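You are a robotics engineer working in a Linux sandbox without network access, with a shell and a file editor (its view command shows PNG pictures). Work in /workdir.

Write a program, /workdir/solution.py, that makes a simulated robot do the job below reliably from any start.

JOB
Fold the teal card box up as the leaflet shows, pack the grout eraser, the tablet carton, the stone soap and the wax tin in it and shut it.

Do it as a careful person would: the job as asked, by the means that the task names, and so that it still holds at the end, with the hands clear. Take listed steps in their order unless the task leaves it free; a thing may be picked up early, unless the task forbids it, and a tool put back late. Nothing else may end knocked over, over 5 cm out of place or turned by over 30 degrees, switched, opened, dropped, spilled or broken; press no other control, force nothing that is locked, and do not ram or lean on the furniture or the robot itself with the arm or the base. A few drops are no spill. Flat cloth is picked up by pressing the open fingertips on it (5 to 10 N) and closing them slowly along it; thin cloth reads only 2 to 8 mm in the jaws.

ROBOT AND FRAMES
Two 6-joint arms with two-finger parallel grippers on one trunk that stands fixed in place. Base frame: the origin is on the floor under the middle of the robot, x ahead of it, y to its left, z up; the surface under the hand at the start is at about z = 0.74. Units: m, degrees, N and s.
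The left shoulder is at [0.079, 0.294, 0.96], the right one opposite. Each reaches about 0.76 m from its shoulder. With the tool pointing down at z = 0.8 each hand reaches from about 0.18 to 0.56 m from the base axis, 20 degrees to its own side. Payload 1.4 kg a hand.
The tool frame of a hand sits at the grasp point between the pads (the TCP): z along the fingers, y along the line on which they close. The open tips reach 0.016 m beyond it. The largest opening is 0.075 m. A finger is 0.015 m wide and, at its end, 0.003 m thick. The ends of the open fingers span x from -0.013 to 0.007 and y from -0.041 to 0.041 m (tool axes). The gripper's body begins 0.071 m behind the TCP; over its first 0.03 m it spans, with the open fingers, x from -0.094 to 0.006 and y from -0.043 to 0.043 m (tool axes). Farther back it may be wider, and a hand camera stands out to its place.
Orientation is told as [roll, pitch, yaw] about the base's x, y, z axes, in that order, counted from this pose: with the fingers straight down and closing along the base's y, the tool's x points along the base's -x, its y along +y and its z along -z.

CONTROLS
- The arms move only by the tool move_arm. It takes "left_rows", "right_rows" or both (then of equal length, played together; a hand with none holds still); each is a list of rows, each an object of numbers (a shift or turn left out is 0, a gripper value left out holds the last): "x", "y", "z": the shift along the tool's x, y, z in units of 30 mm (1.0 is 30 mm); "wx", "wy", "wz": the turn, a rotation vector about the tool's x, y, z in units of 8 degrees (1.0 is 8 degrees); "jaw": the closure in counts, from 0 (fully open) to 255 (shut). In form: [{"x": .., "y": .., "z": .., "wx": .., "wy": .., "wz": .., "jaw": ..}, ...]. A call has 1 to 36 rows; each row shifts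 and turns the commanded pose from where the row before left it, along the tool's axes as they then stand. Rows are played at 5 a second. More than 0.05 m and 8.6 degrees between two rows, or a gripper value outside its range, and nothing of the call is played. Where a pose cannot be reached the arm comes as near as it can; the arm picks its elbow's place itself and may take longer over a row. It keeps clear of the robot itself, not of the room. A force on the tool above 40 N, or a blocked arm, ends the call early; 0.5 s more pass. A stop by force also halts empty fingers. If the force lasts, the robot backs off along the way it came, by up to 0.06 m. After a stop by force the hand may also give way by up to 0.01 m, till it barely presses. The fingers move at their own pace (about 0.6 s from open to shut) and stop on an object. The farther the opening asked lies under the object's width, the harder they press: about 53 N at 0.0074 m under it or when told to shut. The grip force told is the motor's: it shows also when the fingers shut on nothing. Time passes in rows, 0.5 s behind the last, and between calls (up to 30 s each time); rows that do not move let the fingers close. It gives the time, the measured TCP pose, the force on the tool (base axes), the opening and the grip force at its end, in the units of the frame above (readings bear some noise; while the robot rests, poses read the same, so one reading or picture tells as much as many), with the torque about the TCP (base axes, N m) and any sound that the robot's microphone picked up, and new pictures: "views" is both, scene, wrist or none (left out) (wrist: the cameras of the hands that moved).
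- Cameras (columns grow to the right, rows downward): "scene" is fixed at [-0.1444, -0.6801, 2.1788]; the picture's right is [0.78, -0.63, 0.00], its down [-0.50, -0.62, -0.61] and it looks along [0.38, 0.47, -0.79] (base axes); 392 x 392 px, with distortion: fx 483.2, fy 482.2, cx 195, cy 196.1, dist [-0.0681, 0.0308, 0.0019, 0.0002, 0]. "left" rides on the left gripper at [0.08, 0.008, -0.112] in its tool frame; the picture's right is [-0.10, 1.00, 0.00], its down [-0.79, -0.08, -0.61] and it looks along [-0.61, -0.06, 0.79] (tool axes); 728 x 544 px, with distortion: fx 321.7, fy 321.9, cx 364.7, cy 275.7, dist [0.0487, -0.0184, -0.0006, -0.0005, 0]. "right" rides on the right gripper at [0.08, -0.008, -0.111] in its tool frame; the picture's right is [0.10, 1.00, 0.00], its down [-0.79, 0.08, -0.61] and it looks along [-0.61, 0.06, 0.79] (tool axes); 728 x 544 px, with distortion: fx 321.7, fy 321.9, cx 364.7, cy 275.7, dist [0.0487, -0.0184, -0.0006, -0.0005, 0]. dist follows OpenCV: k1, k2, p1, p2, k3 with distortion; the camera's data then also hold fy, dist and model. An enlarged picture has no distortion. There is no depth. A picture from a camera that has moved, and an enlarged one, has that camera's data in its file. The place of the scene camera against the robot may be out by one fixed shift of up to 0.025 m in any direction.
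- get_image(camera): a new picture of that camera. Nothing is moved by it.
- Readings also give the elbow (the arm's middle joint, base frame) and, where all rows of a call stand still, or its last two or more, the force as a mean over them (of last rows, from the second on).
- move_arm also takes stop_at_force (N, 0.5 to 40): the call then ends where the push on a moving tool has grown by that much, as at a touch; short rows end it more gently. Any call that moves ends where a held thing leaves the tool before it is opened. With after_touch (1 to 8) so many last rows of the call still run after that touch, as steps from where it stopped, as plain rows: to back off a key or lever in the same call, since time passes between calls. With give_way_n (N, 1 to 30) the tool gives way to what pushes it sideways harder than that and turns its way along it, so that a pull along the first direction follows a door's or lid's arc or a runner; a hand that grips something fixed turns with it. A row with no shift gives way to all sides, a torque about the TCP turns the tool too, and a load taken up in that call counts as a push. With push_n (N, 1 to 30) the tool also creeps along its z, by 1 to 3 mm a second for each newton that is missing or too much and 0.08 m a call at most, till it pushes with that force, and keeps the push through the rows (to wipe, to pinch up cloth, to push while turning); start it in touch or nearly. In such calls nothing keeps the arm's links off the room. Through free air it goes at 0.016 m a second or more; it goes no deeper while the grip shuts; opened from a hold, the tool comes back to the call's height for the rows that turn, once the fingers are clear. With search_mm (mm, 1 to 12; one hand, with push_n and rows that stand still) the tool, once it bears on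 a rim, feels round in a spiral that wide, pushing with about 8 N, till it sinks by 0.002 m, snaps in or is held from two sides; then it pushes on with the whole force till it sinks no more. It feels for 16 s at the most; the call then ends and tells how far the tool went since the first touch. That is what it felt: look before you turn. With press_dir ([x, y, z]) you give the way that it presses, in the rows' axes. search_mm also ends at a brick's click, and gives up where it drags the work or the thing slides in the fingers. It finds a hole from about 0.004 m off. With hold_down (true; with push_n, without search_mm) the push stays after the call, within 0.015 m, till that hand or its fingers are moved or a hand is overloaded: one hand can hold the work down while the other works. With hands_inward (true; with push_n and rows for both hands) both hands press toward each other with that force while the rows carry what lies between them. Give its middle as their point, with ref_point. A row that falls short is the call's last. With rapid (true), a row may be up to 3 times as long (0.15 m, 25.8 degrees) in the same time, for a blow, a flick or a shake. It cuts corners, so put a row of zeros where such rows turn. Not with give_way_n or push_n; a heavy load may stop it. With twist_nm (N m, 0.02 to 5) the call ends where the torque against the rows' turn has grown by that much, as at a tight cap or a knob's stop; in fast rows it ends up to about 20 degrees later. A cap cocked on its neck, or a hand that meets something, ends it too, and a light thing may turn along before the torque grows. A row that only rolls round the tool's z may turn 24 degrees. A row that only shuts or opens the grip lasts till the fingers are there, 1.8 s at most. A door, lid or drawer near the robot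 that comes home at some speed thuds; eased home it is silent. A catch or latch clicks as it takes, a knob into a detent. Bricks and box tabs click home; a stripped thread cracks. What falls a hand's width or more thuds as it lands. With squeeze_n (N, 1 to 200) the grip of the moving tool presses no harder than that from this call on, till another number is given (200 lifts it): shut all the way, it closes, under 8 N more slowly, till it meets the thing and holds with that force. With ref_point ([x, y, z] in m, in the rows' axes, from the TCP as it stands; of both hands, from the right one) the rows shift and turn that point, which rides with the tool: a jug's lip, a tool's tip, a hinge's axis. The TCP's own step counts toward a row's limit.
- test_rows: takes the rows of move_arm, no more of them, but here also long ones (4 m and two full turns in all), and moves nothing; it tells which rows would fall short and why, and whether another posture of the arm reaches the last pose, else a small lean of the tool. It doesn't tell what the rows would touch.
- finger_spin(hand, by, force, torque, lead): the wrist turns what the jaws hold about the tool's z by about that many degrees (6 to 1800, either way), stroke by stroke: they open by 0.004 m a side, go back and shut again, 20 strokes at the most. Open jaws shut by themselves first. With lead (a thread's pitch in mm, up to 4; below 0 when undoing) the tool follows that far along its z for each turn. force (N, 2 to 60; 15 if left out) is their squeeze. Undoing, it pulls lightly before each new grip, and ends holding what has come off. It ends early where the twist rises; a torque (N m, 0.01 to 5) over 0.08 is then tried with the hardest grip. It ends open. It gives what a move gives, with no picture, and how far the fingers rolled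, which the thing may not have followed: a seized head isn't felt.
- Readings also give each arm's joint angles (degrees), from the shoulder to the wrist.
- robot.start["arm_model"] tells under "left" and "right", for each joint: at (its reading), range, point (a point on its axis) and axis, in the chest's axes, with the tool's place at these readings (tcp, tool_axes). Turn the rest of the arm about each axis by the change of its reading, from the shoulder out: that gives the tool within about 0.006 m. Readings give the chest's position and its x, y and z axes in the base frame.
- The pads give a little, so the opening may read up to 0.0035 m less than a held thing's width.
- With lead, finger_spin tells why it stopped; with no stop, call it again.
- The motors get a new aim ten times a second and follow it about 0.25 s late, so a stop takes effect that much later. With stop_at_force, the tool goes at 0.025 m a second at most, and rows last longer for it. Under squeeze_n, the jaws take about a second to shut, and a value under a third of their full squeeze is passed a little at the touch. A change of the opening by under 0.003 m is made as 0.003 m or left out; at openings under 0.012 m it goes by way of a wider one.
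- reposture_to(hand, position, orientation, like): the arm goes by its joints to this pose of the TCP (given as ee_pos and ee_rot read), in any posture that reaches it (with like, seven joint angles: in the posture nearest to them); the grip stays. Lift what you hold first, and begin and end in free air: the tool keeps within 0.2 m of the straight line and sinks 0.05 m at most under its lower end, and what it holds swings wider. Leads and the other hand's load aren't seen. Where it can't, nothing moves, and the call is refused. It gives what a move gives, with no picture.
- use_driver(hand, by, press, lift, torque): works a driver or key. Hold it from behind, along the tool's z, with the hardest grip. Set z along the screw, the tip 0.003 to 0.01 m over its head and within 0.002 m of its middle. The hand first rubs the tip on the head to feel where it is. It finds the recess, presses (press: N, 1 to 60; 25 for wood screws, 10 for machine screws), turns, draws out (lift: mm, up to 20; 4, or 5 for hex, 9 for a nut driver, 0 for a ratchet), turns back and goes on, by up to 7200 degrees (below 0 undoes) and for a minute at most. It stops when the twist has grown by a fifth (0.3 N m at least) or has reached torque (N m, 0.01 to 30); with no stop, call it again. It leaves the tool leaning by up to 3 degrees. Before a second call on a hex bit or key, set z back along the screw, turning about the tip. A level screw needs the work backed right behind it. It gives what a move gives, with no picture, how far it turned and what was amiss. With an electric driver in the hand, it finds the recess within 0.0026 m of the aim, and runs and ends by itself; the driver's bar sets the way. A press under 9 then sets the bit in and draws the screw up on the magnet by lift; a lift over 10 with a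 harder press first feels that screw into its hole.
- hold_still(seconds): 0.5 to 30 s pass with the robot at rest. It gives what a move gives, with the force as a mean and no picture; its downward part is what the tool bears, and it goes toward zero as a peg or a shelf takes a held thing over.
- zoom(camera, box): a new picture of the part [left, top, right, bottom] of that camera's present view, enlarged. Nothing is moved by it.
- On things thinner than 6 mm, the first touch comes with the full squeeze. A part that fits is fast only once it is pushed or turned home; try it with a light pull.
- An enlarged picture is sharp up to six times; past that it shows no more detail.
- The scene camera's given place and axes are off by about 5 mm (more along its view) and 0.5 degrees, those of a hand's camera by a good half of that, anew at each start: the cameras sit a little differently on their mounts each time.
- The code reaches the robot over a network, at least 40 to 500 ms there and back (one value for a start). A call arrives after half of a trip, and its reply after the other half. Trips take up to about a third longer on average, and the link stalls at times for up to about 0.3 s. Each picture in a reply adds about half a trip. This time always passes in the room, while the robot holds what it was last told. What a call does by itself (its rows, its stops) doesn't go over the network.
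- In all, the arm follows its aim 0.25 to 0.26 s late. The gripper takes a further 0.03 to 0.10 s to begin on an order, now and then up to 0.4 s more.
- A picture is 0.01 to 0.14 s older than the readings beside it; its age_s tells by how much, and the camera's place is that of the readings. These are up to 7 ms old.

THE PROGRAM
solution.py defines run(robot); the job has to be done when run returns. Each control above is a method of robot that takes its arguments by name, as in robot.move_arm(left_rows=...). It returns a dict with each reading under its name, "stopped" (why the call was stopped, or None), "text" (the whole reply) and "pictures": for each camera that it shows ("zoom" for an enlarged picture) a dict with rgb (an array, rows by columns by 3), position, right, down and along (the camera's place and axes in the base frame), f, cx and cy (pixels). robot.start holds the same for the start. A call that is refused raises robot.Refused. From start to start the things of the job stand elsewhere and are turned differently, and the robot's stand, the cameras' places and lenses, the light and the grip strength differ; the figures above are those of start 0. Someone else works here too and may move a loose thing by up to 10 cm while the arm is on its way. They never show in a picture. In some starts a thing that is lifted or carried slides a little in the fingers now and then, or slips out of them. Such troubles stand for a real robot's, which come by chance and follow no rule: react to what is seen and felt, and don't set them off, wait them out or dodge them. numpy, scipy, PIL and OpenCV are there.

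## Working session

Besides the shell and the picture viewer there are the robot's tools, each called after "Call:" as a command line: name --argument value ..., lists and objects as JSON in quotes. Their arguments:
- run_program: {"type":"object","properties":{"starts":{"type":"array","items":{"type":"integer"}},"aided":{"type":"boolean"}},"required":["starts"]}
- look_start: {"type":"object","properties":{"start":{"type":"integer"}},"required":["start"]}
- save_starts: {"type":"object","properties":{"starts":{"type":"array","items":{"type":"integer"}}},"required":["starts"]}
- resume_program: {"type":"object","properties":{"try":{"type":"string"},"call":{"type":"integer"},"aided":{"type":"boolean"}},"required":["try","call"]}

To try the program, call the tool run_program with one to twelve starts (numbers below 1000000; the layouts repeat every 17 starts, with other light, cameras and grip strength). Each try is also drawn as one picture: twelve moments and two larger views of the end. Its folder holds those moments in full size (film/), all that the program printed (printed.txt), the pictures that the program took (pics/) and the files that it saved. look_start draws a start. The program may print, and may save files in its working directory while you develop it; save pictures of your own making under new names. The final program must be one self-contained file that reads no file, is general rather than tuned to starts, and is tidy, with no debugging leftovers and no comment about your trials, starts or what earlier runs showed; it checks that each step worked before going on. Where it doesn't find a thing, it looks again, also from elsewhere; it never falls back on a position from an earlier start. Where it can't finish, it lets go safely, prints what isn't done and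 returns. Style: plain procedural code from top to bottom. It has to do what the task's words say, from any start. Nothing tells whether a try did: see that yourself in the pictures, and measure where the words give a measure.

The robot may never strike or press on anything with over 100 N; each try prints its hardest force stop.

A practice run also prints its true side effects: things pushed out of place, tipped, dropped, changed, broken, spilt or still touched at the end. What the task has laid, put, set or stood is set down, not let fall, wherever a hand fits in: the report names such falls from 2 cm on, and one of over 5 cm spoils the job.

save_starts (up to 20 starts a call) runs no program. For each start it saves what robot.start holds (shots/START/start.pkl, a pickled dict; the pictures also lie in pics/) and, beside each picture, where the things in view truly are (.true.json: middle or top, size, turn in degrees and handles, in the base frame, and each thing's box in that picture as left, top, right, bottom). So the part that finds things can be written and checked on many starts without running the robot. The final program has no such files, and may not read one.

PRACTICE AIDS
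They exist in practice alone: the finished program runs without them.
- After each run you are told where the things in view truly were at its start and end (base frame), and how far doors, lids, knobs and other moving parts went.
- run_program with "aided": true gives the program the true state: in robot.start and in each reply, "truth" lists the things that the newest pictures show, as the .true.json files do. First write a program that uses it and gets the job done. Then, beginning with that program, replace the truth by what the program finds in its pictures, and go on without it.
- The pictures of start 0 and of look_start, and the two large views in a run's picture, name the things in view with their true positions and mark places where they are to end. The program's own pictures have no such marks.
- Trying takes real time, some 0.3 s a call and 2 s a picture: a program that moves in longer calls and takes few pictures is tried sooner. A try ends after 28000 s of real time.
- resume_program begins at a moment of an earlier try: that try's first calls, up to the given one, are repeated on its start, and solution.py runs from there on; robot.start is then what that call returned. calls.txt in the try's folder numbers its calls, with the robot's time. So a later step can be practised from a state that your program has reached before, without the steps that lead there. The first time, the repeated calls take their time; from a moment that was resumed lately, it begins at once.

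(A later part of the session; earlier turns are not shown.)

```bash
cd /workdir; ls; ls src dev; wc -l src/*.py; cat /tmp/ed.py; cat dev/mk.sh; cat dev/m2.py
```

```text
-62,62
-66,62
-68,62
-70,60
-72,60
__pycache__
dev
pics
runs
shots
solution.py
src
src_runA
src_runB
start0
dev:
c61.py
c62.py
c63.py
c64.py
c65.py
c66.py
c67.py
cal1.py
cal2.py
cal3.py
cal4.py
devlib.py
dry.py
e1.py
e10.py
e11.py
e12.py
e13.py
e2.py
e3.py
e4.py
e5.py
e6.py
e7.py
e8.py
e9.py
f1.py
f2.py
f3.py
f4.py
f5.py
f6.py
f7.py
f8.py
feas.py
fit0.py
fits.pkl
g1.py
g2.py
g3.py
geo.py
gs.py
h1.py
i1.py
i2.py
i3.py
i4.py
idk.py
j1.py
k1.py
k2.py
k3.py
k4.py
k5.py
kin.py
last.sh
lay.py
lay2.py
laydata.py
layouts.png
lib0.py
logs.sh
m.py
m0.py
m1.py
m2.py
many.sh
mk.sh
mlib.py
mont.py
mv.py
n1.py
n2.py
n3.py
n4.py
n5.py
n6.py
n7.py
n8.py
n9.py
n9b.py
o.png
o2.png
ortho.npy
ortho.py
p1.py
p2.py
p3.py
probe1.py
q1.py
reach.py
rect.py
rep.sh
room.py
room2.py
rs.py
scenes.png
shots.py
sim.py
v1.py
v1.sh
v1r.py
v2.py
v3.py
w1.py
why.py

src:
a_core.py
b_box.py
c_vision.py
d_moves.py
d_view.py
e_fold.py
f_pack.py
g_main.py
  340 src/a_core.py
  111 src/b_box.py
  338 src/c_vision.py
  175 src/d_moves.py
  189 src/d_view.py
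  394 src/e_fold.py
  131 src/f_pack.py
  228 src/g_main.py
 1906 total
def sub(p,a,b,n=1):
    p='/workdir/'+p; s=open(p).read(); assert a in s,(p,a); open(p,'w').write(s.replace(a,b) if n==0 else s.replace(a,b,n))
def cut(p,a,b,new):
    p='/workdir/'+p; s=open(p).read(); i=s.index(a); j=s.index(b,i) if b else len(s); open(p,'w').write(s[:i]+new+s[j:])
A,B,C,D,V,E,F,G='src/a_core.py src/b_box.py src/c_vision.py src/d_moves.py src/d_view.py src/e_fold.py src/f_pack.py src/g_main.py'.split()
#!/bin/bash
cd /workdir; cat src/[a-y]_*.py dev/devlib.py "$@" > solution.py; python3 -m py_compile solution.py
_run=run
def run(robot):
    world.truth={t['name'].replace('teal card box ',''):t|{'n':0} for t in robot.start.get('truth',[])}
    dev(PICS=1,QUIET=bool(SIM),HIDE=ALL,FALLBACK=False); _run(Wrap(robot)); log('END',tstate(),'t',world.reply['t'])
```

```bash
cd /workdir; cat src/a_core.py src/b_box.py
```

```text
from contextlib import suppress
from itertools import islice, product
from types import SimpleNamespace

import cv2
import numpy as np
from scipy.ndimage import map_coordinates
from scipy.optimize import least_squares
from scipy.spatial.transform import Rotation

# Lengths are in mm, forces in N and angles in degrees; only joint angles are in radians.
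HANDS = ("left", "right")
OTHER = {"left": "right", "right": "left"}
SIDE = {"left": 1, "right": -1}
X, Y, Z = np.eye(3)
TABLE = 740.0
TIP = np.array([-1.5, 0.0, 16.0])
STIFFNESS = np.array([75, 75, 80, 15, 11, 10]) * 1000.0
FRICTION_LAG = np.radians([0.15, 0.8, 0.7, 0.4, 0.4, 0.4])
FLEX = np.array([0, 0.9, 0.5, 7.5, 0, 0]) * 1e-6
BACKLASH = np.radians([0, 0, 0, 0.15, 0.25, 0.25])
USUAL_ERRORS = np.r_[np.zeros(13), -0.7, np.zeros(3)]
ERROR_SPREAD = np.r_[0.5, 0.4, 0.5, 2, 1.5, 2.5, [0.22] * 3, [2.7] * 3, 0.3, 0.25, 10, 5, 2]

world = SimpleNamespace()


class Trouble(Exception):
    """A step that could not be brought off."""


# ---------------------------------------------------------------- geometry

def vec(*v):
    return np.array(v, float)


def unit(v):
    return np.asarray(v, float) / np.linalg.norm(v)


def turn(rotation_vector):
    return cv2.Rodrigues(np.radians(np.asarray(rotation_vector, float)))[0]


def turn_of(R):
    return np.degrees(Rotation.from_matrix(R).as_rotvec())


def pose(R=np.eye(3), p=(0, 0, 0)):
    T = np.eye(4)
    T[:3, :3], T[:3, 3] = R, p
    return T


def apply(T, points):
    return np.asarray(points, float) @ T[:3, :3].T + T[:3, 3]


def inverse(T):
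    return pose(T[:3, :3].T, -T[:3, :3].T @ T[:3, 3])


def about(point, rotation_vector):
    R = turn(rotation_vector)
    return pose(R, point - R @ point)


def nudge(six):
    return pose(turn(six[:3]), six[3:])


def tool(z, x):
    """Tool axes with the fingers along z and the camera's side toward x."""
    z = unit(z)
    x = unit(np.asarray(x, float) - z * np.dot(z, x))
    return np.stack([x, np.cross(z, x), z], 1)


def leaning(toward, angle, x):
    """Tool axes that lean from straight down toward a direction, with the camera's side toward x."""
    return tool(-Z * np.cos(np.radians(angle)) - unit(toward) * np.sin(np.radians(angle)), x)


def on_table(x, y, yaw):
    return pose(turn(yaw * Z), (x, y, TABLE))


def yaw_of(T):
    return np.degrees(np.arctan2(T[1, 0], T[0, 0]))


def heading(angle):
    return vec(np.cos(np.radians(angle)), np.sin(np.radians(angle)), 0)


# ---------------------------------------------------------------- arms

def make_arm(start, hand):
    model, used = start["arm_model"][hand], [0, 1, 3, 4, 5, 6]
    chest = pose(np.array(start["chest axes"]).T, np.array(start["chest position"]) * 1000)
    axes = np.array(model["axis"])[used] @ chest[:3, :3].T
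    home = pose(Rotation.from_matrix(np.array(model["tool_axes"]).T).as_matrix(), np.array(model["tcp"]) * 1000)
    told = SimpleNamespace(zero=np.radians(model["at"])[used], limits=np.radians(model["range"])[used],
                           points=apply(chest, np.array(model["point"])[used] * 1000),
                           axes=axes / np.linalg.norm(axes, axis=1)[:, None], home=chest @ home)
    return SimpleNamespace(**vars(told), told=told, adrift=False)


def set_errors(arm, errors):
    """Make the arm's true chain from the told one: joint offsets, the camera's seat, the base's tilt and shift."""
    told = arm.told
    base = pose(p=errors[14:]) @ about(told.points[0], (*errors[12:14], 0))
    arm.zero, arm.camera = told.zero - np.radians(errors[:6]), arm.seat @ nudge(errors[6:12])
    arm.points, arm.axes, arm.home = apply(base, told.points), told.axes @ base[:3, :3].T, base @ told.home


def chain(arm, q):
    """The tool's pose, and a point on each joint's axis with its direction."""
    R, t, points, axes = np.eye(3), np.zeros(3), np.empty((6, 3)), np.empty((6, 3))
    for i in range(6):
        points[i], axes[i] = R @ arm.points[i] + t, R @ arm.axes[i]
        R = R @ cv2.Rodrigues(arm.axes[i] * (q[i] - arm.zero[i]))[0]
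        t = points[i] - R @ arm.points[i]
    return pose(R, t) @ arm.home, points, axes


def cross(a, b):
    return a[..., [1, 2, 0]] * b[..., [2, 0, 1]] - a[..., [2, 0, 1]] * b[..., [1, 2, 0]]


def solve_joints(arm, goal, q, rounds=40, margin=0.0):
    """Joint angles that bring the tool nearest to goal, and the miss that is left."""
    for _ in range(rounds):
        T, points, axes = chain(arm, q)
        miss = np.r_[goal[:3, 3] - T[:3, 3], 200 * cv2.Rodrigues(goal[:3, :3] @ T[:3, :3].T)[0].ravel()]
        if abs(miss).max() < 0.02:
            break
        J = np.hstack([cross(axes, T[:3, 3] - points), 200 * axes]).T
        step = np.linalg.solve(J.T @ J + 10 * np.eye(6), J.T @ miss)
        q = np.clip(q + step * min(1, 0.4 / abs(step).max()), arm.limits[:, 0] + margin, arm.limits[:, 1] - margin)
    return q, np.linalg.norm(miss)


def sag(arm, q):
    """How far the links hang beyond the motors' readings under their own weight."""
    T, points, axes = chain(arm, q)
    torque = np.zeros(6)
    for mass, centre, last in ((0.9, points[1:3].mean(0), 1), (1.2, points[2:4].mean(0), 2),
                               (0.4, points[4], 3), (0.7, apply(T, (-40, 0, -130)), 5)):
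        torque[:last + 1] += (cross(axes, centre - points) @ (-9.81 * mass * Z))[:last + 1]
    return FLEX * torque + BACKLASH * np.tanh(torque / 100)


def read_pose(hand):
    R = Rotation.from_euler("xyz", world.reply[hand + "_ee_rot"], degrees=True).as_matrix() @ np.diag([-1, 1, -1])
    return pose(R, np.array(world.reply[hand + "_ee_pos"]) * 1000)


def read_joints(hand):
    rough = np.radians(world.reply[hand + "_joint angles"])[[0, 1, 3, 4, 5, 6]]
    return solve_joints(world.arms[hand].told, read_pose(hand), rough, 3)[0]


def true_joints(hand):
    arm, q = world.arms[hand], read_joints(hand)
    return q + sag(arm, q)


def tool_pose(hand):
    return chain(world.arms[hand], true_joints(hand))[0]


def rebase(hand):
    """Take up planning from where the arm now rests."""
    arm = world.arms[hand]
    arm.command, arm.q, arm.trim = read_pose(hand), true_joints(hand), np.zeros(6)
    arm.push, arm.lag = np.zeros(6), np.zeros(6)


def begin(robot):
    world.robot, world.reply, world.rehearsal, world.clicks, world.cramped = robot, robot.start, 0, 0, False
    world.box, world.folds, world.live = on_table(420, 100, 0), dict.fromkeys(PANELS, 0.0), []
    world.goods, world.unclear, world.obstacles = {}, [], np.zeros((0, 3))
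    world.tray, world.tray_home = None, None
    world.arms = {hand: make_arm(robot.start, hand) for hand in HANDS}
    for hand, arm in world.arms.items():
        arm.seat = inverse(read_pose(hand)) @ camera_pose(robot.start["pictures"][hand])
        set_errors(arm, USUAL_ERRORS)
        rebase(hand)


def call(control, **arguments):
    """Use one of the robot's controls and take in its reply."""
    try:
        world.reply = world.reply | getattr(world.robot, control)(**arguments)
    except world.robot.Refused as refusal:
        world.reply = world.reply | {"stopped": str(refusal), "text": "", "pictures": {}}
    if "out of reach" in world.reply["text"]:
        world.reply["stopped"] = "out of reach"
    if "heard" in world.reply["text"]:
        world.clicks += world.reply["text"].split("heard")[1].split("\n")[0].count("click")


# ---------------------------------------------------------------- motion

def way(p, R, force=(0, 0, 0), at=TIP, jaw=None, step=20, rows=1, moment=(0, 0, 0), slack=8):
    """A waypoint in the box's frame: the tool's point `at` goes to p and pushes there with `force`."""
    return SimpleNamespace(p=np.asarray(p, float), R=R, force=np.asarray(force, float), at=np.asarray(at, float),
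                           jaw=jaw, step=step, rows=rows, moment=np.asarray(moment, float), slack=slack)


def placed(frame, ways):
    """Waypoints given in another frame."""
    R = frame[:3, :3]
    return [way(apply(frame, w.p), R @ w.R, R @ w.force, w.at, w.jaw, w.step, w.rows, R @ w.moment) for w in ways]


def trace(hand, ways, box):
    """Joint angles, joint loads and jaw orders, row by row, for straight runs through the waypoints."""
    arm = world.arms[hand]
    q, push, samples = arm.q, arm.push, []
    for w in ways:
        T, before = chain(arm, q)[0], push
        p0, p1, spin = apply(T, w.at), apply(box, w.p), turn_of(box[:3, :3] @ w.R @ T[:3, :3].T)
        n = int(np.ceil(max(w.rows, np.linalg.norm(p1 - p0) / w.step, np.linalg.norm(spin) / 7)))
        for s in np.arange(1, n + 1) / n:
            R, p = turn(spin * s) @ T[:3, :3], p0 + (p1 - p0) * s
            q, miss = solve_joints(arm, pose(R, p - R @ w.at), q, 12)
            if miss > w.slack or world.rehearsal and not easy(hand, q):
                raise Trouble(f"the {hand} hand can't reach")
            _, points, axes = chain(arm, q)
            push = before * (1 - s) + s * (cross(axes, p - points) @ box[:3, :3] @ w.force + axes @ box[:3, :3] @ w.moment)
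            samples.append((q, push, w.jaw))
    return samples


def commands(hand, samples, reach, swing):
    """Rows that lead the soft joints through the samples, ahead by their friction and load."""
    arm, rows = world.arms[hand], []
    for q, push, jaw in samples:
        arm.lag = np.clip(arm.lag + (q - arm.q) / np.radians(0.15), -1, 1)
        arm.trim = arm.trim * np.exp(-abs(q - arm.q) / np.radians(4))
        arm.q, arm.push = q, push
        aim = q - sag(arm, q) + push / STIFFNESS + arm.lag * FRICTION_LAG + arm.trim
        goal = chain(arm.told, np.clip(aim, *arm.limits.T))[0]
        change = inverse(arm.command) @ goal
        shift, spin = change[:3, 3], turn_of(change[:3, :3])
        n = int(np.ceil(max(1, np.linalg.norm(shift) / reach, np.linalg.norm(spin) / swing)))
        group = []
        for i in range(n):
            values = np.r_[turn(-spin * i / n) @ shift / n / 30, spin / n / 8]
            group.append(dict(zip(("x", "y", "z", "wx", "wy", "wz"), map(float, values))))
        if jaw is not None:
            group[0]["jaw"] = float(np.clip(255 * (1 - jaw / 75), 0, 255))
        rows.append(group)
        arm.command = goal
    return rows


def play(samples, **options):
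    """Play the hands' samples together; returns why they were stopped, if they were."""
    if world.rehearsal:
        for hand, run in samples.items():
            world.arms[hand].q, world.arms[hand].push, _ = run[-1]
        return None
    limits = (140, 24) if options.get("rapid") else (48, 8.3)
    groups = {hand: commands(hand, s, *limits) for hand, s in samples.items()}
    rows = {hand: [] for hand in groups}
    for i in range(max(map(len, groups.values()))):
        for hand in groups:
            rows[hand] += groups[hand][i] if i < len(groups[hand]) else []
        longest = max(map(len, rows.values()))
        for hand in groups:
            rows[hand] += [{"x": 0.0}] * (longest - len(rows[hand]))
    for i in range(0, longest, 36):
        call("move_arm", **{hand + "_rows": r[i:i + 36] for hand, r in rows.items()}, **options)
        if world.reply["stopped"]:
            reset = "now the measured one" in world.reply["text"]
            for hand in HANDS if reset else rows:
                rebase(hand)
                world.arms[hand].adrift = not reset
            break
    return world.reply["stopped"]


def move(hand, ways, may_slip=False, **options):
    """Lead a hand through waypoints; where a panel may slip between the fingers, both hands push on after that stop."""
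    other = world.arms[OTHER[hand]]
    pinning = [(other.q, other.push, None)] * 2
    stopped = play({hand: trace(hand, ways, world.box)}, **options)
    if may_slip and stopped and "left the tool" in stopped:
        stopped = play({hand: trace(hand, ways[-1:], world.box), OTHER[hand]: pinning}, **options)
    if stopped:
        raise Trouble(stopped)


    stopped = play({"left": trace("left", left, world.box), "right": trace("right", right, world.box)})
    if stopped:
        raise Trouble(stopped)


def wait(seconds):
    if not world.rehearsal:
        call("hold_still", seconds=seconds)


def settle(hand, within=1.2, at=TIP):
    """Work off what friction has left of the last move; only in free air."""
    arm = world.arms[hand]
    for _ in range(0 if world.rehearsal else 4):
        q = true_joints(hand)
        if np.linalg.norm(apply(chain(arm, q)[0], at) - apply(chain(arm, arm.q)[0], at)) < within:
            return
        short = arm.q - q
        matters = abs(short) > np.radians([0.05, 0.08, 0.08, 0.15, 0.15, 0.3])
        onward = matters & (short * arm.lag > 0)
        arm.trim = np.where(onward, arm.trim + 0.6 * short, np.where(matters, 0, arm.trim))
        arm.lag = np.where(matters & ~onward, np.sign(short), arm.lag)
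        play({hand: [(arm.q, arm.push, None)] * 2})


def joint_run(start, goal, pace=14):
    """A straight run in joint space, row by row."""
    n = int(np.ceil(max(1, (np.degrees(abs(goal - start)) * (1.6, 1.6, 1.3, 1, 1, 0.7)).max() / pace)))
    return np.linspace(start, goal, n + 1)[1:]


def in_box(hand, at=TIP):
    """Where a point of the tool is, and the tool's axes, in the box's frame."""
    T = inverse(world.box) @ tool_pose(hand)
    return apply(T, at), T[:3, :3]


def finger(sign, opening=75.0):
    """The inner edge of one fingertip, in the tool's frame."""
    return TIP + sign * opening / 2 * Y


# ---------------------------------------------------------------- the box

CARD = 2.8


def mirrored(half):
    return half + [(-x, y) for x, y in half[::-1]]


def make_panels():
    """Each panel of the flat blank: its parent, a point on its crease, the crease's direction and its outline."""
    panels = {
        "floor": (None, None, None, mirrored([(86.5, -66.5), (86.5, 66.5)])),
        "front": ("floor", (0, -66.5), -X, mirrored([(88.3, -111.8), (88.3, -66.5)])),
        "top": ("front", (0, -111.8), -X, mirrored([(83.7, -118.4), (84, -111.8)])),
        "inner": ("top", (0, -118.4), -X, mirrored([(29.3, -161.6), (32.5, -164.6), (62.7, -164.6), (66, -161.6),
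                                                    (80.7, -161.6), (83.7, -118.4)])),
        "back": ("floor", (0, 66.5), X, mirrored([(86.5, 66.5), (86.5, 112)])),
        "lid": ("back", (0, 112), X, mirrored([(82.7, 112), (82.7, 234.5)])),
        "flap": ("lid", (0, 234.5), X, mirrored([(77, 234.5), (65.2, 270.8)])),
    }
    for s, mark in ((1, "+"), (-1, "-")):
        for name, parent, point, axis, outline in (
                ("side", "floor", (86.5, 0), -s * Y, [(86.5, -63.3), (131.4, -63.3), (131.4, 63.3), (86.5, 63.3)]),
                ("front ear", "side" + mark, (110, -63.3), -X,
                 [(90, -121.8), (119.5, -121.8), (129.6, -101.3), (129.6, -63.3), (90, -63.3)]),
                ("back ear", "side" + mark, (110, 63.3), X,
                 [(90, 63.3), (129.5, 63.3), (129.5, 95.2), (119.5, 115.3), (90, 115.3)]),
                ("wing", "lid", (82.2, 185), -s * Y, [(82.7, 118), (89.5, 119.8), (97, 125), (103.7, 132.2), (111.5, 144),
                                                    (118.7, 158.4), (118.7, 213), (82.7, 227.8)])):
            panels[name + mark] = (parent, (s * point[0], point[1]), axis, [(s * x, y) for x, y in outline][::s])
    return {name: SimpleNamespace(parent=parent, point=point and vec(*point, CARD / 2), axis=axis,
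                                  outline=np.array(outline, float), corners=np.c_[outline, [CARD / 2] * len(outline)],
                                  top=point and np.c_[[np.sign(point[0]) * 129.6] * 12, point[1] + axis[0] * np.linspace(4, 36, 12), [CARD / 2] * 12],
                                  length=parent and (np.subtract(outline, point) @ cross(Z, axis)[:2]).max())
            for name, (parent, point, axis, outline) in panels.items()}


PANELS = make_panels()
SLOTS = [np.array([(s * 29.3, -62.4), (s * 29.3, -57.5), (s * 66.1, -57.5), (s * 66.1, -62.4)][::s]) for s in (1, -1)]


def panel_poses(folds):
    poses = {"floor": np.eye(4)}
    for name, panel in PANELS.items():
        if panel.parent:
            poses[name] = poses[panel.parent] @ about(panel.point, panel.axis * folds.get(name, 0))
    return poses


def crease_frame(name, folds=None):
    """The middle of a crease, with x across it as if its panel lay flat and z toward the inside of the box."""
    panel = PANELS[name]
    axes = np.stack([cross(Z, panel.axis), -panel.axis, Z], 1)
    return panel_poses(world.folds if folds is None else folds)[panel.parent] @ pose(axes, panel.point)


def along(angle):
    """The direction of a panel folded by this angle, in its crease's frame."""
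    return vec(np.cos(np.radians(angle)), 0, np.sin(np.radians(angle)))


def box_points(folds):
    """Points round the edges of all panels, in the box's frame."""
    poses = panel_poses(folds)
    rims = {name: rim(panel.outline, 20)[0] for name, panel in PANELS.items()}
    return np.vstack([apply(poses[name], np.c_[points, np.full(len(points), CARD)]) for name, points in rims.items()])


def within(outline, points):
    """Which of the points lie within the outline."""
    a, b = outline[:, None], np.roll(outline, -1, 0)[:, None]
    x, y = points[..., 0].ravel(), points[..., 1].ravel()
    straddles = (a[..., 1] > y) != (b[..., 1] > y)
    beyond = x < a[..., 0] + (y - a[..., 1]) * (b[..., 0] - a[..., 0]) / (b[..., 1] - a[..., 1] + 1e-9)
    return ((straddles & beyond).sum(0) % 2 == 1).reshape(points.shape[:-1])


def rim(outline, spacing):
    """Points along an anticlockwise outline, with the outward direction at each."""
    points, outward = [], []
    for a, b in zip(outline, np.roll(outline, -1, 0)):
        length = np.linalg.norm(b - a)
        along = (b - a) / length
        for s in np.arange(2.5, length - 2, spacing):
            points.append(a + along * s)
            outward.append((along[1], -along[0]))
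    return np.array(points), np.array(outward)


def is_cut(points, outward):
    """Which rim points lie on a cut edge rather than on a crease."""
    return ~np.any([within(panel.outline, points + 4.5 * outward) for panel in PANELS.values()], 0)


def blank_rim():
    parts = [rim(outline, 3) for outline in [panel.outline for panel in PANELS.values()] + SLOTS]
    points, outward = map(np.vstack, zip(*parts))
    free = is_cut(points, outward)
    free[-len(parts[-1][0]) * 2:] = True
    return np.c_[points[free], np.full(free.sum(), CARD)], np.c_[outward[free], np.zeros(free.sum())]


def make_rims():
    parts = [rim(panel.outline, 5) for panel in PANELS.values()]
    points, outward = map(np.vstack, zip(*parts))
    panel = np.repeat(range(len(parts)), [len(part[0]) for part in parts])
    return SimpleNamespace(panel=panel, points=np.c_[points, 0 * panel], outward=np.c_[outward, 0 * panel], cut=is_cut(points, outward))


RIMS = make_rims()
```

```bash
cd /workdir; cat src/c_vision.py
```

```text
# ---------------------------------------------------------------- pictures

# A hand's camera always sees its own gripper here, which tells the picture's colour cast.
GRIPPER_PATCH = np.s_[440:530, 290:440]
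GRIPPER_COLOUR = vec(30.3, 30.5, 29.2)


def camera_pose(picture):
    R = Rotation.from_matrix(np.array([picture[k] for k in ("right", "down", "along")]).T).as_matrix()
    return pose(R, np.array(picture["position"]) * 1000)


def project(picture, points):
    """Pixels of points given in the camera's frame, and whether each is in the picture."""
    depth = np.maximum(points[..., 2], 10.0)
    x, y = points[..., 0] / depth, points[..., 1] / depth
    k1, k2, p1, p2, _ = picture.get("dist", np.zeros(5))
    r = np.minimum(x * x + y * y, 2.6)
    s = 1 + k1 * r + k2 * r * r
    u = picture["f"] * (x * s + 2 * p1 * x * y + p2 * (r + 2 * x * x)) + picture["cx"]
    v = picture.get("fy", picture["f"]) * (y * s + p1 * (r + 2 * y * y) + 2 * p2 * x * y) + picture["cy"]
    rows, columns = picture["rgb"].shape[:2]
    return np.stack([u, v], -1), (depth > 20) & (u > 3) & (v > 3) & (u < columns - 4) & (v < rows - 4)


def sample(image, pixels, order=1):
    return map_coordinates(image, [pixels[..., 1], pixels[..., 0]], order=order, mode="nearest")


def make_shot(picture, camera):
    """A picture with its colour maps; `view` takes points from the base frame to the camera's."""
    rgb = cv2.GaussianBlur(picture["rgb"].astype(np.float32), (0, 0), 0.8)
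    black = rgb[GRIPPER_PATCH].mean((0, 1)) if rgb.shape[0] > 500 else GRIPPER_COLOUR
    rgb *= np.clip(GRIPPER_COLOUR / GRIPPER_COLOUR.mean() * black.mean() / (black + 0.01), 0.75, 1.33).astype(np.float32)
    colour, light = rgb[..., 1:].mean(-1) - rgb[..., 0], rgb.mean(-1)
    teal, hsv = colour / (light + 8), cv2.cvtColor(rgb / 255, cv2.COLOR_RGB2HSV)
    dark = (hsv[..., 1] * light / (light + 8) < 0.3) & (light < max(50, 1.5 * black.mean()))
    dark = cv2.morphologyEx(dark.astype(np.uint8), cv2.MORPH_OPEN, np.ones((5, 5)))
    hidden = cv2.dilate(dark, np.ones((7, 7)))
    card = np.clip((teal - 0.28) / 0.12, -1, 1)
    seams = cv2.GaussianBlur(cv2.morphologyEx(card, cv2.MORPH_BLACKHAT, np.ones((9, 9))) * (1 - hidden), (0, 0), 2)
    card = np.minimum(card, np.where(abs(hsv[..., 0] - 182) < 26, 1, 0)) * (1 - dark)
    return SimpleNamespace(picture=picture, view=inverse(camera), colour=colour, light=light, teal=teal, hsv=hsv,
                           dark=dark, hidden=hidden, seams=seams, card=card[::2, ::2].astype(np.float32))


def silhouette(shot, polygons, shrink):
    """The part of the picture, shrunk by a whole factor, that polygons in the base frame cover."""
    pixels = project(shot.picture, apply(shot.view, np.vstack(polygons)))[0] * 16 / shrink
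    mask = np.zeros(shot.light[::shrink, ::shrink].shape, np.uint8)
    for polygon in np.split(pixels.astype(np.int32), np.cumsum([len(p) for p in polygons])[:-1]):
        cv2.fillPoly(mask, [polygon], 1, shift=4)
    return mask


def covered(evidence, mask):
    return cv2.mean(evidence, mask)[0] * cv2.countNonZero(mask)


def climb(score, state, moves, scales):
    """Better a state by each of the moves, either way, at ever smaller scales."""
    best = score(state)
    for scale, change in product(scales, moves):
        for sign in (1, -1):
            for _ in range(8):
                trial = state | {key: state[key] + sign * scale * by for key, by in change.items()}
                value = score(trial)
                if value <= best:
                    break
                state, best = trial, value
    return state


def place_of(state):
    return on_table(state["x"], state["y"], state["yaw"])


def state_of(T):
    return {"x": T[0, 3], "y": T[1, 3], "yaw": yaw_of(T)}


def search_place(score, state, reach, swing, spacing=40):
    """The best place for a thing within this reach and swing of where the state has it."""
    shifts = list(product(np.arange(-reach, reach + 1, spacing), repeat=2))
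    seeds = [state] + [max((state | {"x": state["x"] + dx, "y": state["y"] + dy, "yaw": state["yaw"] + by} for dx, dy in shifts),
                           key=score) for by in np.arange(-swing, swing + 1, 20)]
    return max((climb(score, seed, SLIDES, spacing / vec(3, 6, 12)) for seed in seeds), key=score)


def find_edges(shot, points, outward, along, width):
    """For model edge points in the camera's frame: the card's edge nearest to each across its line."""
    pixels, ok = project(shot.picture, points)
    tangent = project(shot.picture, points + 0.1 * along)[0] - pixels
    normal = tangent[:, ::-1] * (1, -1) / (np.linalg.norm(tangent, axis=1)[:, None] + 1e-9)
    normal *= np.sign(((project(shot.picture, points + 0.1 * outward)[0] - pixels) * normal).sum(1))[:, None]
    offsets = np.arange(-width - 2, width + 2.1, 0.5)
    line = pixels[:, None] + normal[:, None] * offsets[:, None]
    profile = sample(shot.colour, line) if width < 10 else 150 * np.clip(sample(shot.teal, line), 0.15, 0.5)
    drop, offsets = (profile[:, :-4] - profile[:, 4:]) * (1 - sample(shot.hidden, line, 0)[:, 2:-2]), offsets[2:-2]
    best = (drop * np.exp(-0.35 * (offsets / width) ** 2))[:, 1:-1].argmax(1) + 1
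    a, b, c = (drop[np.arange(len(best)), best + k] for k in (-1, 0, 1))
    ok &= (b > 8) & (a > 0) & (c > 0) & (b >= a) & (b >= c)
    shift = offsets[best] + 0.25 * (a - c) / np.minimum(a - 2 * b + c, -1e-6)
    return pixels + normal * shift[:, None], normal, ok


# ---------------------------------------------------------------- finding the box

SLIDES = [{"x": 1}, {"y": 1}, {"yaw": 0.4}]
CHAINS = {"front": ("front", "top"), "inner": ("top", "inner"), "back": ("back", "lid")}


def box_score(shots, state):
    """How well the box, placed and folded so, explains the teal in the pictures and the ears' cut edges."""
    place = place_of(state)
    poses = {name: place @ T for name, T in panel_poses(state).items()}
    polygons = [apply(poses[name], panel.corners) for name, panel in PANELS.items()]
    tops = [apply(poses[name], PANELS[name].top) for name in PANELS if "ear" in name and state["side" + name[-1]] > 45]
    total = 0
    for shot in shots:
        total += covered(shot.card, silhouette(shot, polygons, 2))
        if tops:
            pixels, seen = project(shot.picture, apply(shot.view, tops))
            total += 10 * (sample(shot.seams, pixels) * seen).sum()
    return total


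def visible_edges(shot, state):
    """The points of the panels' rims that should show as an edge of the teal: their panels, places and directions."""
    poses = np.array([place_of(state) @ T for T in panel_poses(state).values()])
    eyes = np.array([inverse(shot.view @ T)[:3, 3] for T in poses])
    spots = RIMS.points + np.outer(eyes[RIMS.panel, 2] > CARD / 2, CARD * Z)
    T = shot.view @ poses[RIMS.panel]
    points, outward, along = (np.einsum("nij,nj->ni", T[:, :3, :3], v) for v in (spots, RIMS.outward, cross(RIMS.outward, Z)))
    points += T[:, :3, 3]
    pixels, seen = project(shot.picture, points)
    normal = project(shot.picture, points + 0.1 * along)[0] - pixels
    normal = normal[:, ::-1] * (1, -1) / (np.linalg.norm(normal, axis=1)[:, None] + 1e-9)
    normal *= np.sign(((project(shot.picture, points + 0.1 * outward)[0] - pixels) * normal).sum(1))[:, None]
    mask = silhouette(shot, [apply(T, panel.corners) for T, panel in zip(poses, PANELS.values())], 1)
    facing = RIMS.cut & ((outward * points).sum(1) < -0.45 * np.linalg.norm(points, axis=1))
    seen &= (facing | (sample(mask, pixels + 3 * normal, 0) == 0)) & (sample(shot.hidden, pixels, 0) == 0)
    for i, (T, eye, panel) in enumerate(zip(poses, eyes, PANELS.values())):
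        rays = apply(inverse(shot.view @ T), points) - eye
        share = (CARD / 2 - eye[2]) / rays[:, 2]
        seen &= (RIMS.panel == i) | (share < 0) | (share > 0.99) | ~within(panel.outline, eye + share[:, None] * rays)
    return RIMS.panel[seen], spots[seen], points[seen], outward[seen], along[seen]


def refine_box(shots, state, slack):
    """Fit the state's values, each with its slack, to the edges; gives it and the share of edges that agree."""
    keys, start, aims = list(slack), state, np.zeros((len(shots), 3))
    spread = np.r_[list(slack.values()), np.full(aims.size, 0.15)]
    x = np.zeros(len(spread))

    def changed(x):
        return start | {key: start[key] + by for key, by in zip(keys, x)}

    for width in (9, 6, 4, 3):
        matches, expected = [], 0
        for shot in shots:
            panels, spots, *edges = visible_edges(shot, changed(x))
            found, normal, ok = find_edges(shot, *edges, width)
            matches.append((shot, panels[ok], spots[ok], found[ok], normal[ok]))
            expected += len(ok)

        def misses(x):
            poses, out = place_of(changed(x)) @ np.array(list(panel_poses(changed(x)).values())), [x / spread]
            for (shot, panels, spots, found, normal), aim in zip(matches, x[len(keys):].reshape(-1, 3)):
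                T = (pose(turn(aim)) @ shot.view @ poses)[panels]
                pixels = project(shot.picture, np.einsum("nij,nj->ni", T[:, :3, :3], spots) + T[:, :3, 3])[0]
                out.append(((pixels - found) * normal).sum(1) / 2)
            return np.concatenate(out)

        fit = least_squares(misses, x, loss="cauchy", f_scale=width / 6, x_scale=spread, max_nfev=6)
        x = fit.x
    return changed(x), (abs(fit.fun[len(x):]) < 1).sum() / (expected + 20)


def fit_box(shots, state, worked, live, reach, swing):
    """The box's place and folds: those just worked on may be at any angle, the live ones near where they were."""
    def score(trial):
        return box_score(shots, trial) - sum(abs(trial[name] - state[name]) * (0.1 if name in worked else 2) for name in live)

    def unfold(best):
        for _ in range(2):
            for name in worked:
                group = CHAINS.get(name, (name,))
                angles = np.arange(-24, 135, 4) if len(group) == 1 else np.arange(0, 101, 14)
                best = max([best] + [best | dict(zip(group, values)) for values in product(angles, repeat=len(group))], key=score)
            best = climb(score, best, SLIDES + bends, (6, 3))
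        return best

    bends = [{name: 1} for name in live] + [{name: 1, child: -1} for name in live for child in live if PANELS[child].parent == name]
    starts = [state] + [search_place(score, start, reach, swing) for start in (state, state | dict.fromkeys(worked, 90))]
    best = climb(score, max(map(unfold, starts), key=score), SLIDES + bends, (2,))
    return refine_box(shots, best, dict.fromkeys(("x", "y", "yaw"), 10) | {name: 10 if name in worked else 3 for name in live})


def fit_blank(shot, view):
    """Refine the flat blank's pose in the camera's frame; gives it, its weight matrix and the points that agree."""
    points, outward = blank_rim()
    for width in (30, 20, 12, 6, 4, 3, 3):
        out = outward @ view[:3, :3].T
        found, normal, ok = find_edges(shot, apply(view, points), out, cross(out, view[:3, 2]), width)
        if ok.sum() < 40:
            return view, None, 0

        def misses(x):
            pixels = project(shot.picture, apply(nudge(x) @ view, points[ok]))[0]
            return np.r_[((pixels - found[ok]) * normal[ok]).sum(1), x / (3, 3, 3, 10, 10, 10) * width / 4]

        fit = least_squares(misses, np.zeros(6), loss="cauchy", f_scale=max(width / 8, 0.4))
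        view = nudge(fit.x) @ view
    spread = np.linalg.inv(fit.jac.T @ fit.jac) * 2.0 + np.diag(vec(0.1, 0.1, 0.1, 0.4, 0.4, 0.4) ** 2)
    return view, np.linalg.cholesky(np.linalg.inv(spread)).T, (abs(fit.fun[:-6]) < 1).sum()


def camera_at(hand, q):
    arm = world.arms[hand]
    return chain(arm, q)[0] @ arm.camera


def calibrate(studies):
    """Fit the joints' offsets, the cameras' seats and the blank's places to the sightings; tells whether they agree."""
    prior = np.r_[ERROR_SPREAD, ERROR_SPREAD, (30, 100, 100) * len(studies)]

    def misses(x):
        for hand, errors in zip(HANDS, (x[:17], x[17:34])):
            set_errors(world.arms[hand], USUAL_ERRORS + errors)
        out = [x / prior]
        for (box, sightings), shift in zip(studies, x[34:].reshape(-1, 3)):
            world.box = box @ nudge((0, 0, *shift, 0))
            for hand, q, view, weight in sightings:
                error = inverse(camera_at(hand, q)) @ world.box @ inverse(view)
                out.append(weight @ np.r_[np.degrees(cv2.Rodrigues(error[:3, :3])[0].ravel()), error[:3, 3]])
        return np.concatenate(out)

    x = np.zeros(len(prior))
    for loss in ("soft_l1", "cauchy"):
        x = least_squares(misses, x, loss=loss, f_scale=2.5, x_scale=prior).x
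    strain, left_over = np.split(abs(misses(x)), [len(prior)])
    hands = [sighting[0] for _, sightings in studies for sighting in sightings]
    fitting = [hand for hand, miss in zip(hands, left_over.reshape(-1, 6)) if miss.max() < 8]
    return strain.max() < 6 and min(map(fitting.count, HANDS)) > 2 and len(fitting) > 0.6 * len(hands)


# ---------------------------------------------------------------- finding the goods

GOODS = {"tablet carton": SimpleNamespace(size=(66, 42, 19), hue=135, saturation=0.17, slot=(-36, 25)),
         "stone soap": SimpleNamespace(size=(62, 38, 18), hue=270, saturation=0.22, slot=(37, 28)),
         "grout eraser": SimpleNamespace(size=(58, 30, 19), hue=217, saturation=0.3, slot=(-36, -24)),
         "wax tin": SimpleNamespace(size=(44, 44, 19), hue=20, saturation=0.42, slot=(37, -22))}
TRAY_FLOOR = 4.0
TRAY_TOP = np.array(list(product(np.linspace(-85, 85, 9), np.linspace(-110, 110, 11), [12])))


def good_corners(name):
    """The corners of a thing's coloured part, which for the tin is its lid."""
    length, width, height = GOODS[name].size
    if name == "wax tin":
        return np.array([heading(a) * width / 2 + z * Z for a in range(0, 360, 20) for z in (11, height)])
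    return np.array(list(product((-length / 2, length / 2), (-width / 2, width / 2), (0, height))))


def in_the_box(name, half=(91, 69)):
    return (abs(apply(inverse(world.box) @ world.goods[name], good_corners(name))[:, :2]) < half).all()


def hull_score(shot, evidence, corners):
    """The evidence that a convex thing with these corners covers, and its area in the picture."""
    hull = cv2.convexHull((project(shot.picture, apply(shot.view, corners))[0] * 16).astype(np.int32))
    mask = cv2.fillConvexPoly(np.zeros(evidence.shape, np.uint8), hull, 1, shift=4)
    return covered(evidence, mask), cv2.contourArea(hull) / 256


def good_evidence(shot, name):
    """Per pixel: 1 for the thing's colour, -1 against it, and little where print, glare or the gripper may cover it."""
    hue, saturation, _ = np.moveaxis(shot.hsv, -1, 0)
    near = np.clip((24 - abs((hue - GOODS[name].hue + 180) % 360 - 180)) / 6, -1, 1)
    evidence = np.minimum(near, np.clip((saturation - GOODS[name].saturation) / 0.06, -1, 1))
    bright = shot.light > 0.85 * np.percentile(shot.light, 85)
    return (np.where(bright, np.maximum(evidence, -0.15), evidence) * (1 - shot.dark)).astype(np.float32)


def on_plane(shot, pixel, z):
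    camera = inverse(shot.view)
    ray = camera[:3, :3] @ vec(*(pixel - (shot.picture["cx"], shot.picture["cy"])) / shot.picture["f"], 1)
    return camera[:3, 3] + ray * (z - camera[2, 3]) / min(ray[2], -0.01)


def fit_good(shots, name, floor=TRAY_FLOOR):
    """Where a thing lies, by the patch of its colour that has its shape and size; None if there is none."""
    maps, corners, best = [good_evidence(shot, name) for shot in shots], good_corners(name) + floor * Z, (0.3, None)

    def scores(state):
        return np.array([hull_score(shot, evidence, apply(place_of(state), corners)) for shot, evidence in zip(shots, maps)])

    def score(state):
        return scores(state)[:, 0].sum()

    for i, (shot, evidence) in enumerate(zip(shots, maps)):
        patches = cv2.morphologyEx(cv2.morphologyEx((evidence > 0).astype(np.uint8), cv2.MORPH_OPEN, np.ones((3, 3))),
                                   cv2.MORPH_CLOSE, np.ones((11, 11)))
        _, _, stats, centres = cv2.connectedComponentsWithStats(patches)
        for area, centre in sorted(zip(stats[1:, 4], centres[1:]), key=lambda patch: -patch[0])[:5]:
            x, y, _ = on_plane(shot, centre, TABLE + floor + 14)
            seeds = [{"x": x, "y": y, "yaw": yaw} for yaw in range(0, 1 if name == "wax tin" else 180, 30)]
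            if 170 < x < 720 and abs(y) < 560 and 0.25 < area / scores(seeds[0])[i, 1] < 1.6:
                moves = SLIDES[:2] + [{"yaw": 2}] * (name != "wax tin")
                state = climb(score, max((climb(score, seed, moves, (5, 2.5)) for seed in seeds), key=score), moves, (1.2, 0.6, 0.6))
                filled = np.divide(*scores(state)[i])
                if filled > best[0]:
                    best = filled, place_of(state) @ pose(p=floor * Z)
    return best[1]


def fit_tray(shots, middle):
    """The tray's place, by its colour being cooler than the table's round it."""
    maps, corners = [], np.array(list(product((-85, 85), (-110, 110), (0, 12))))
    for shot in shots:
        rgb = cv2.GaussianBlur(shot.picture["rgb"].astype(np.float32), (0, 0), 2)
        cool = (rgb[..., 2] - rgb[..., 0]) / (shot.light + 8) - 0.3 * np.log(shot.light + 8)
        levels = []
        for radius, share in ((165, 30), (80, 50)):
            pixels, seen = project(shot.picture, apply(shot.view, middle + [radius * heading(a) for a in range(0, 360, 4)]))
            seen &= (sample(shot.hidden, pixels, 0) == 0) & (sample(shot.hsv[..., 1], pixels) < 0.35)
            levels.append(np.percentile(np.r_[sample(cool, pixels)[seen], cool.mean()], share))
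        evidence = np.clip((cool - np.mean(levels)) / 0.05, -1, 1) * (1 - shot.dark) * (shot.hsv[..., 1] < 0.35)
        maps.append(evidence.astype(np.float32))

    def score(state):
        return sum(hull_score(shot, evidence, apply(place_of(state), corners))[0] for shot, evidence in zip(shots, maps))

    seeds = [{"x": middle[0], "y": middle[1], "yaw": yaw} for yaw in range(0, 180, 20)]
    return place_of(max((climb(score, seed, SLIDES[:2] + [{"yaw": 0.8}], (8, 4, 2)) for seed in seeds), key=score))
```

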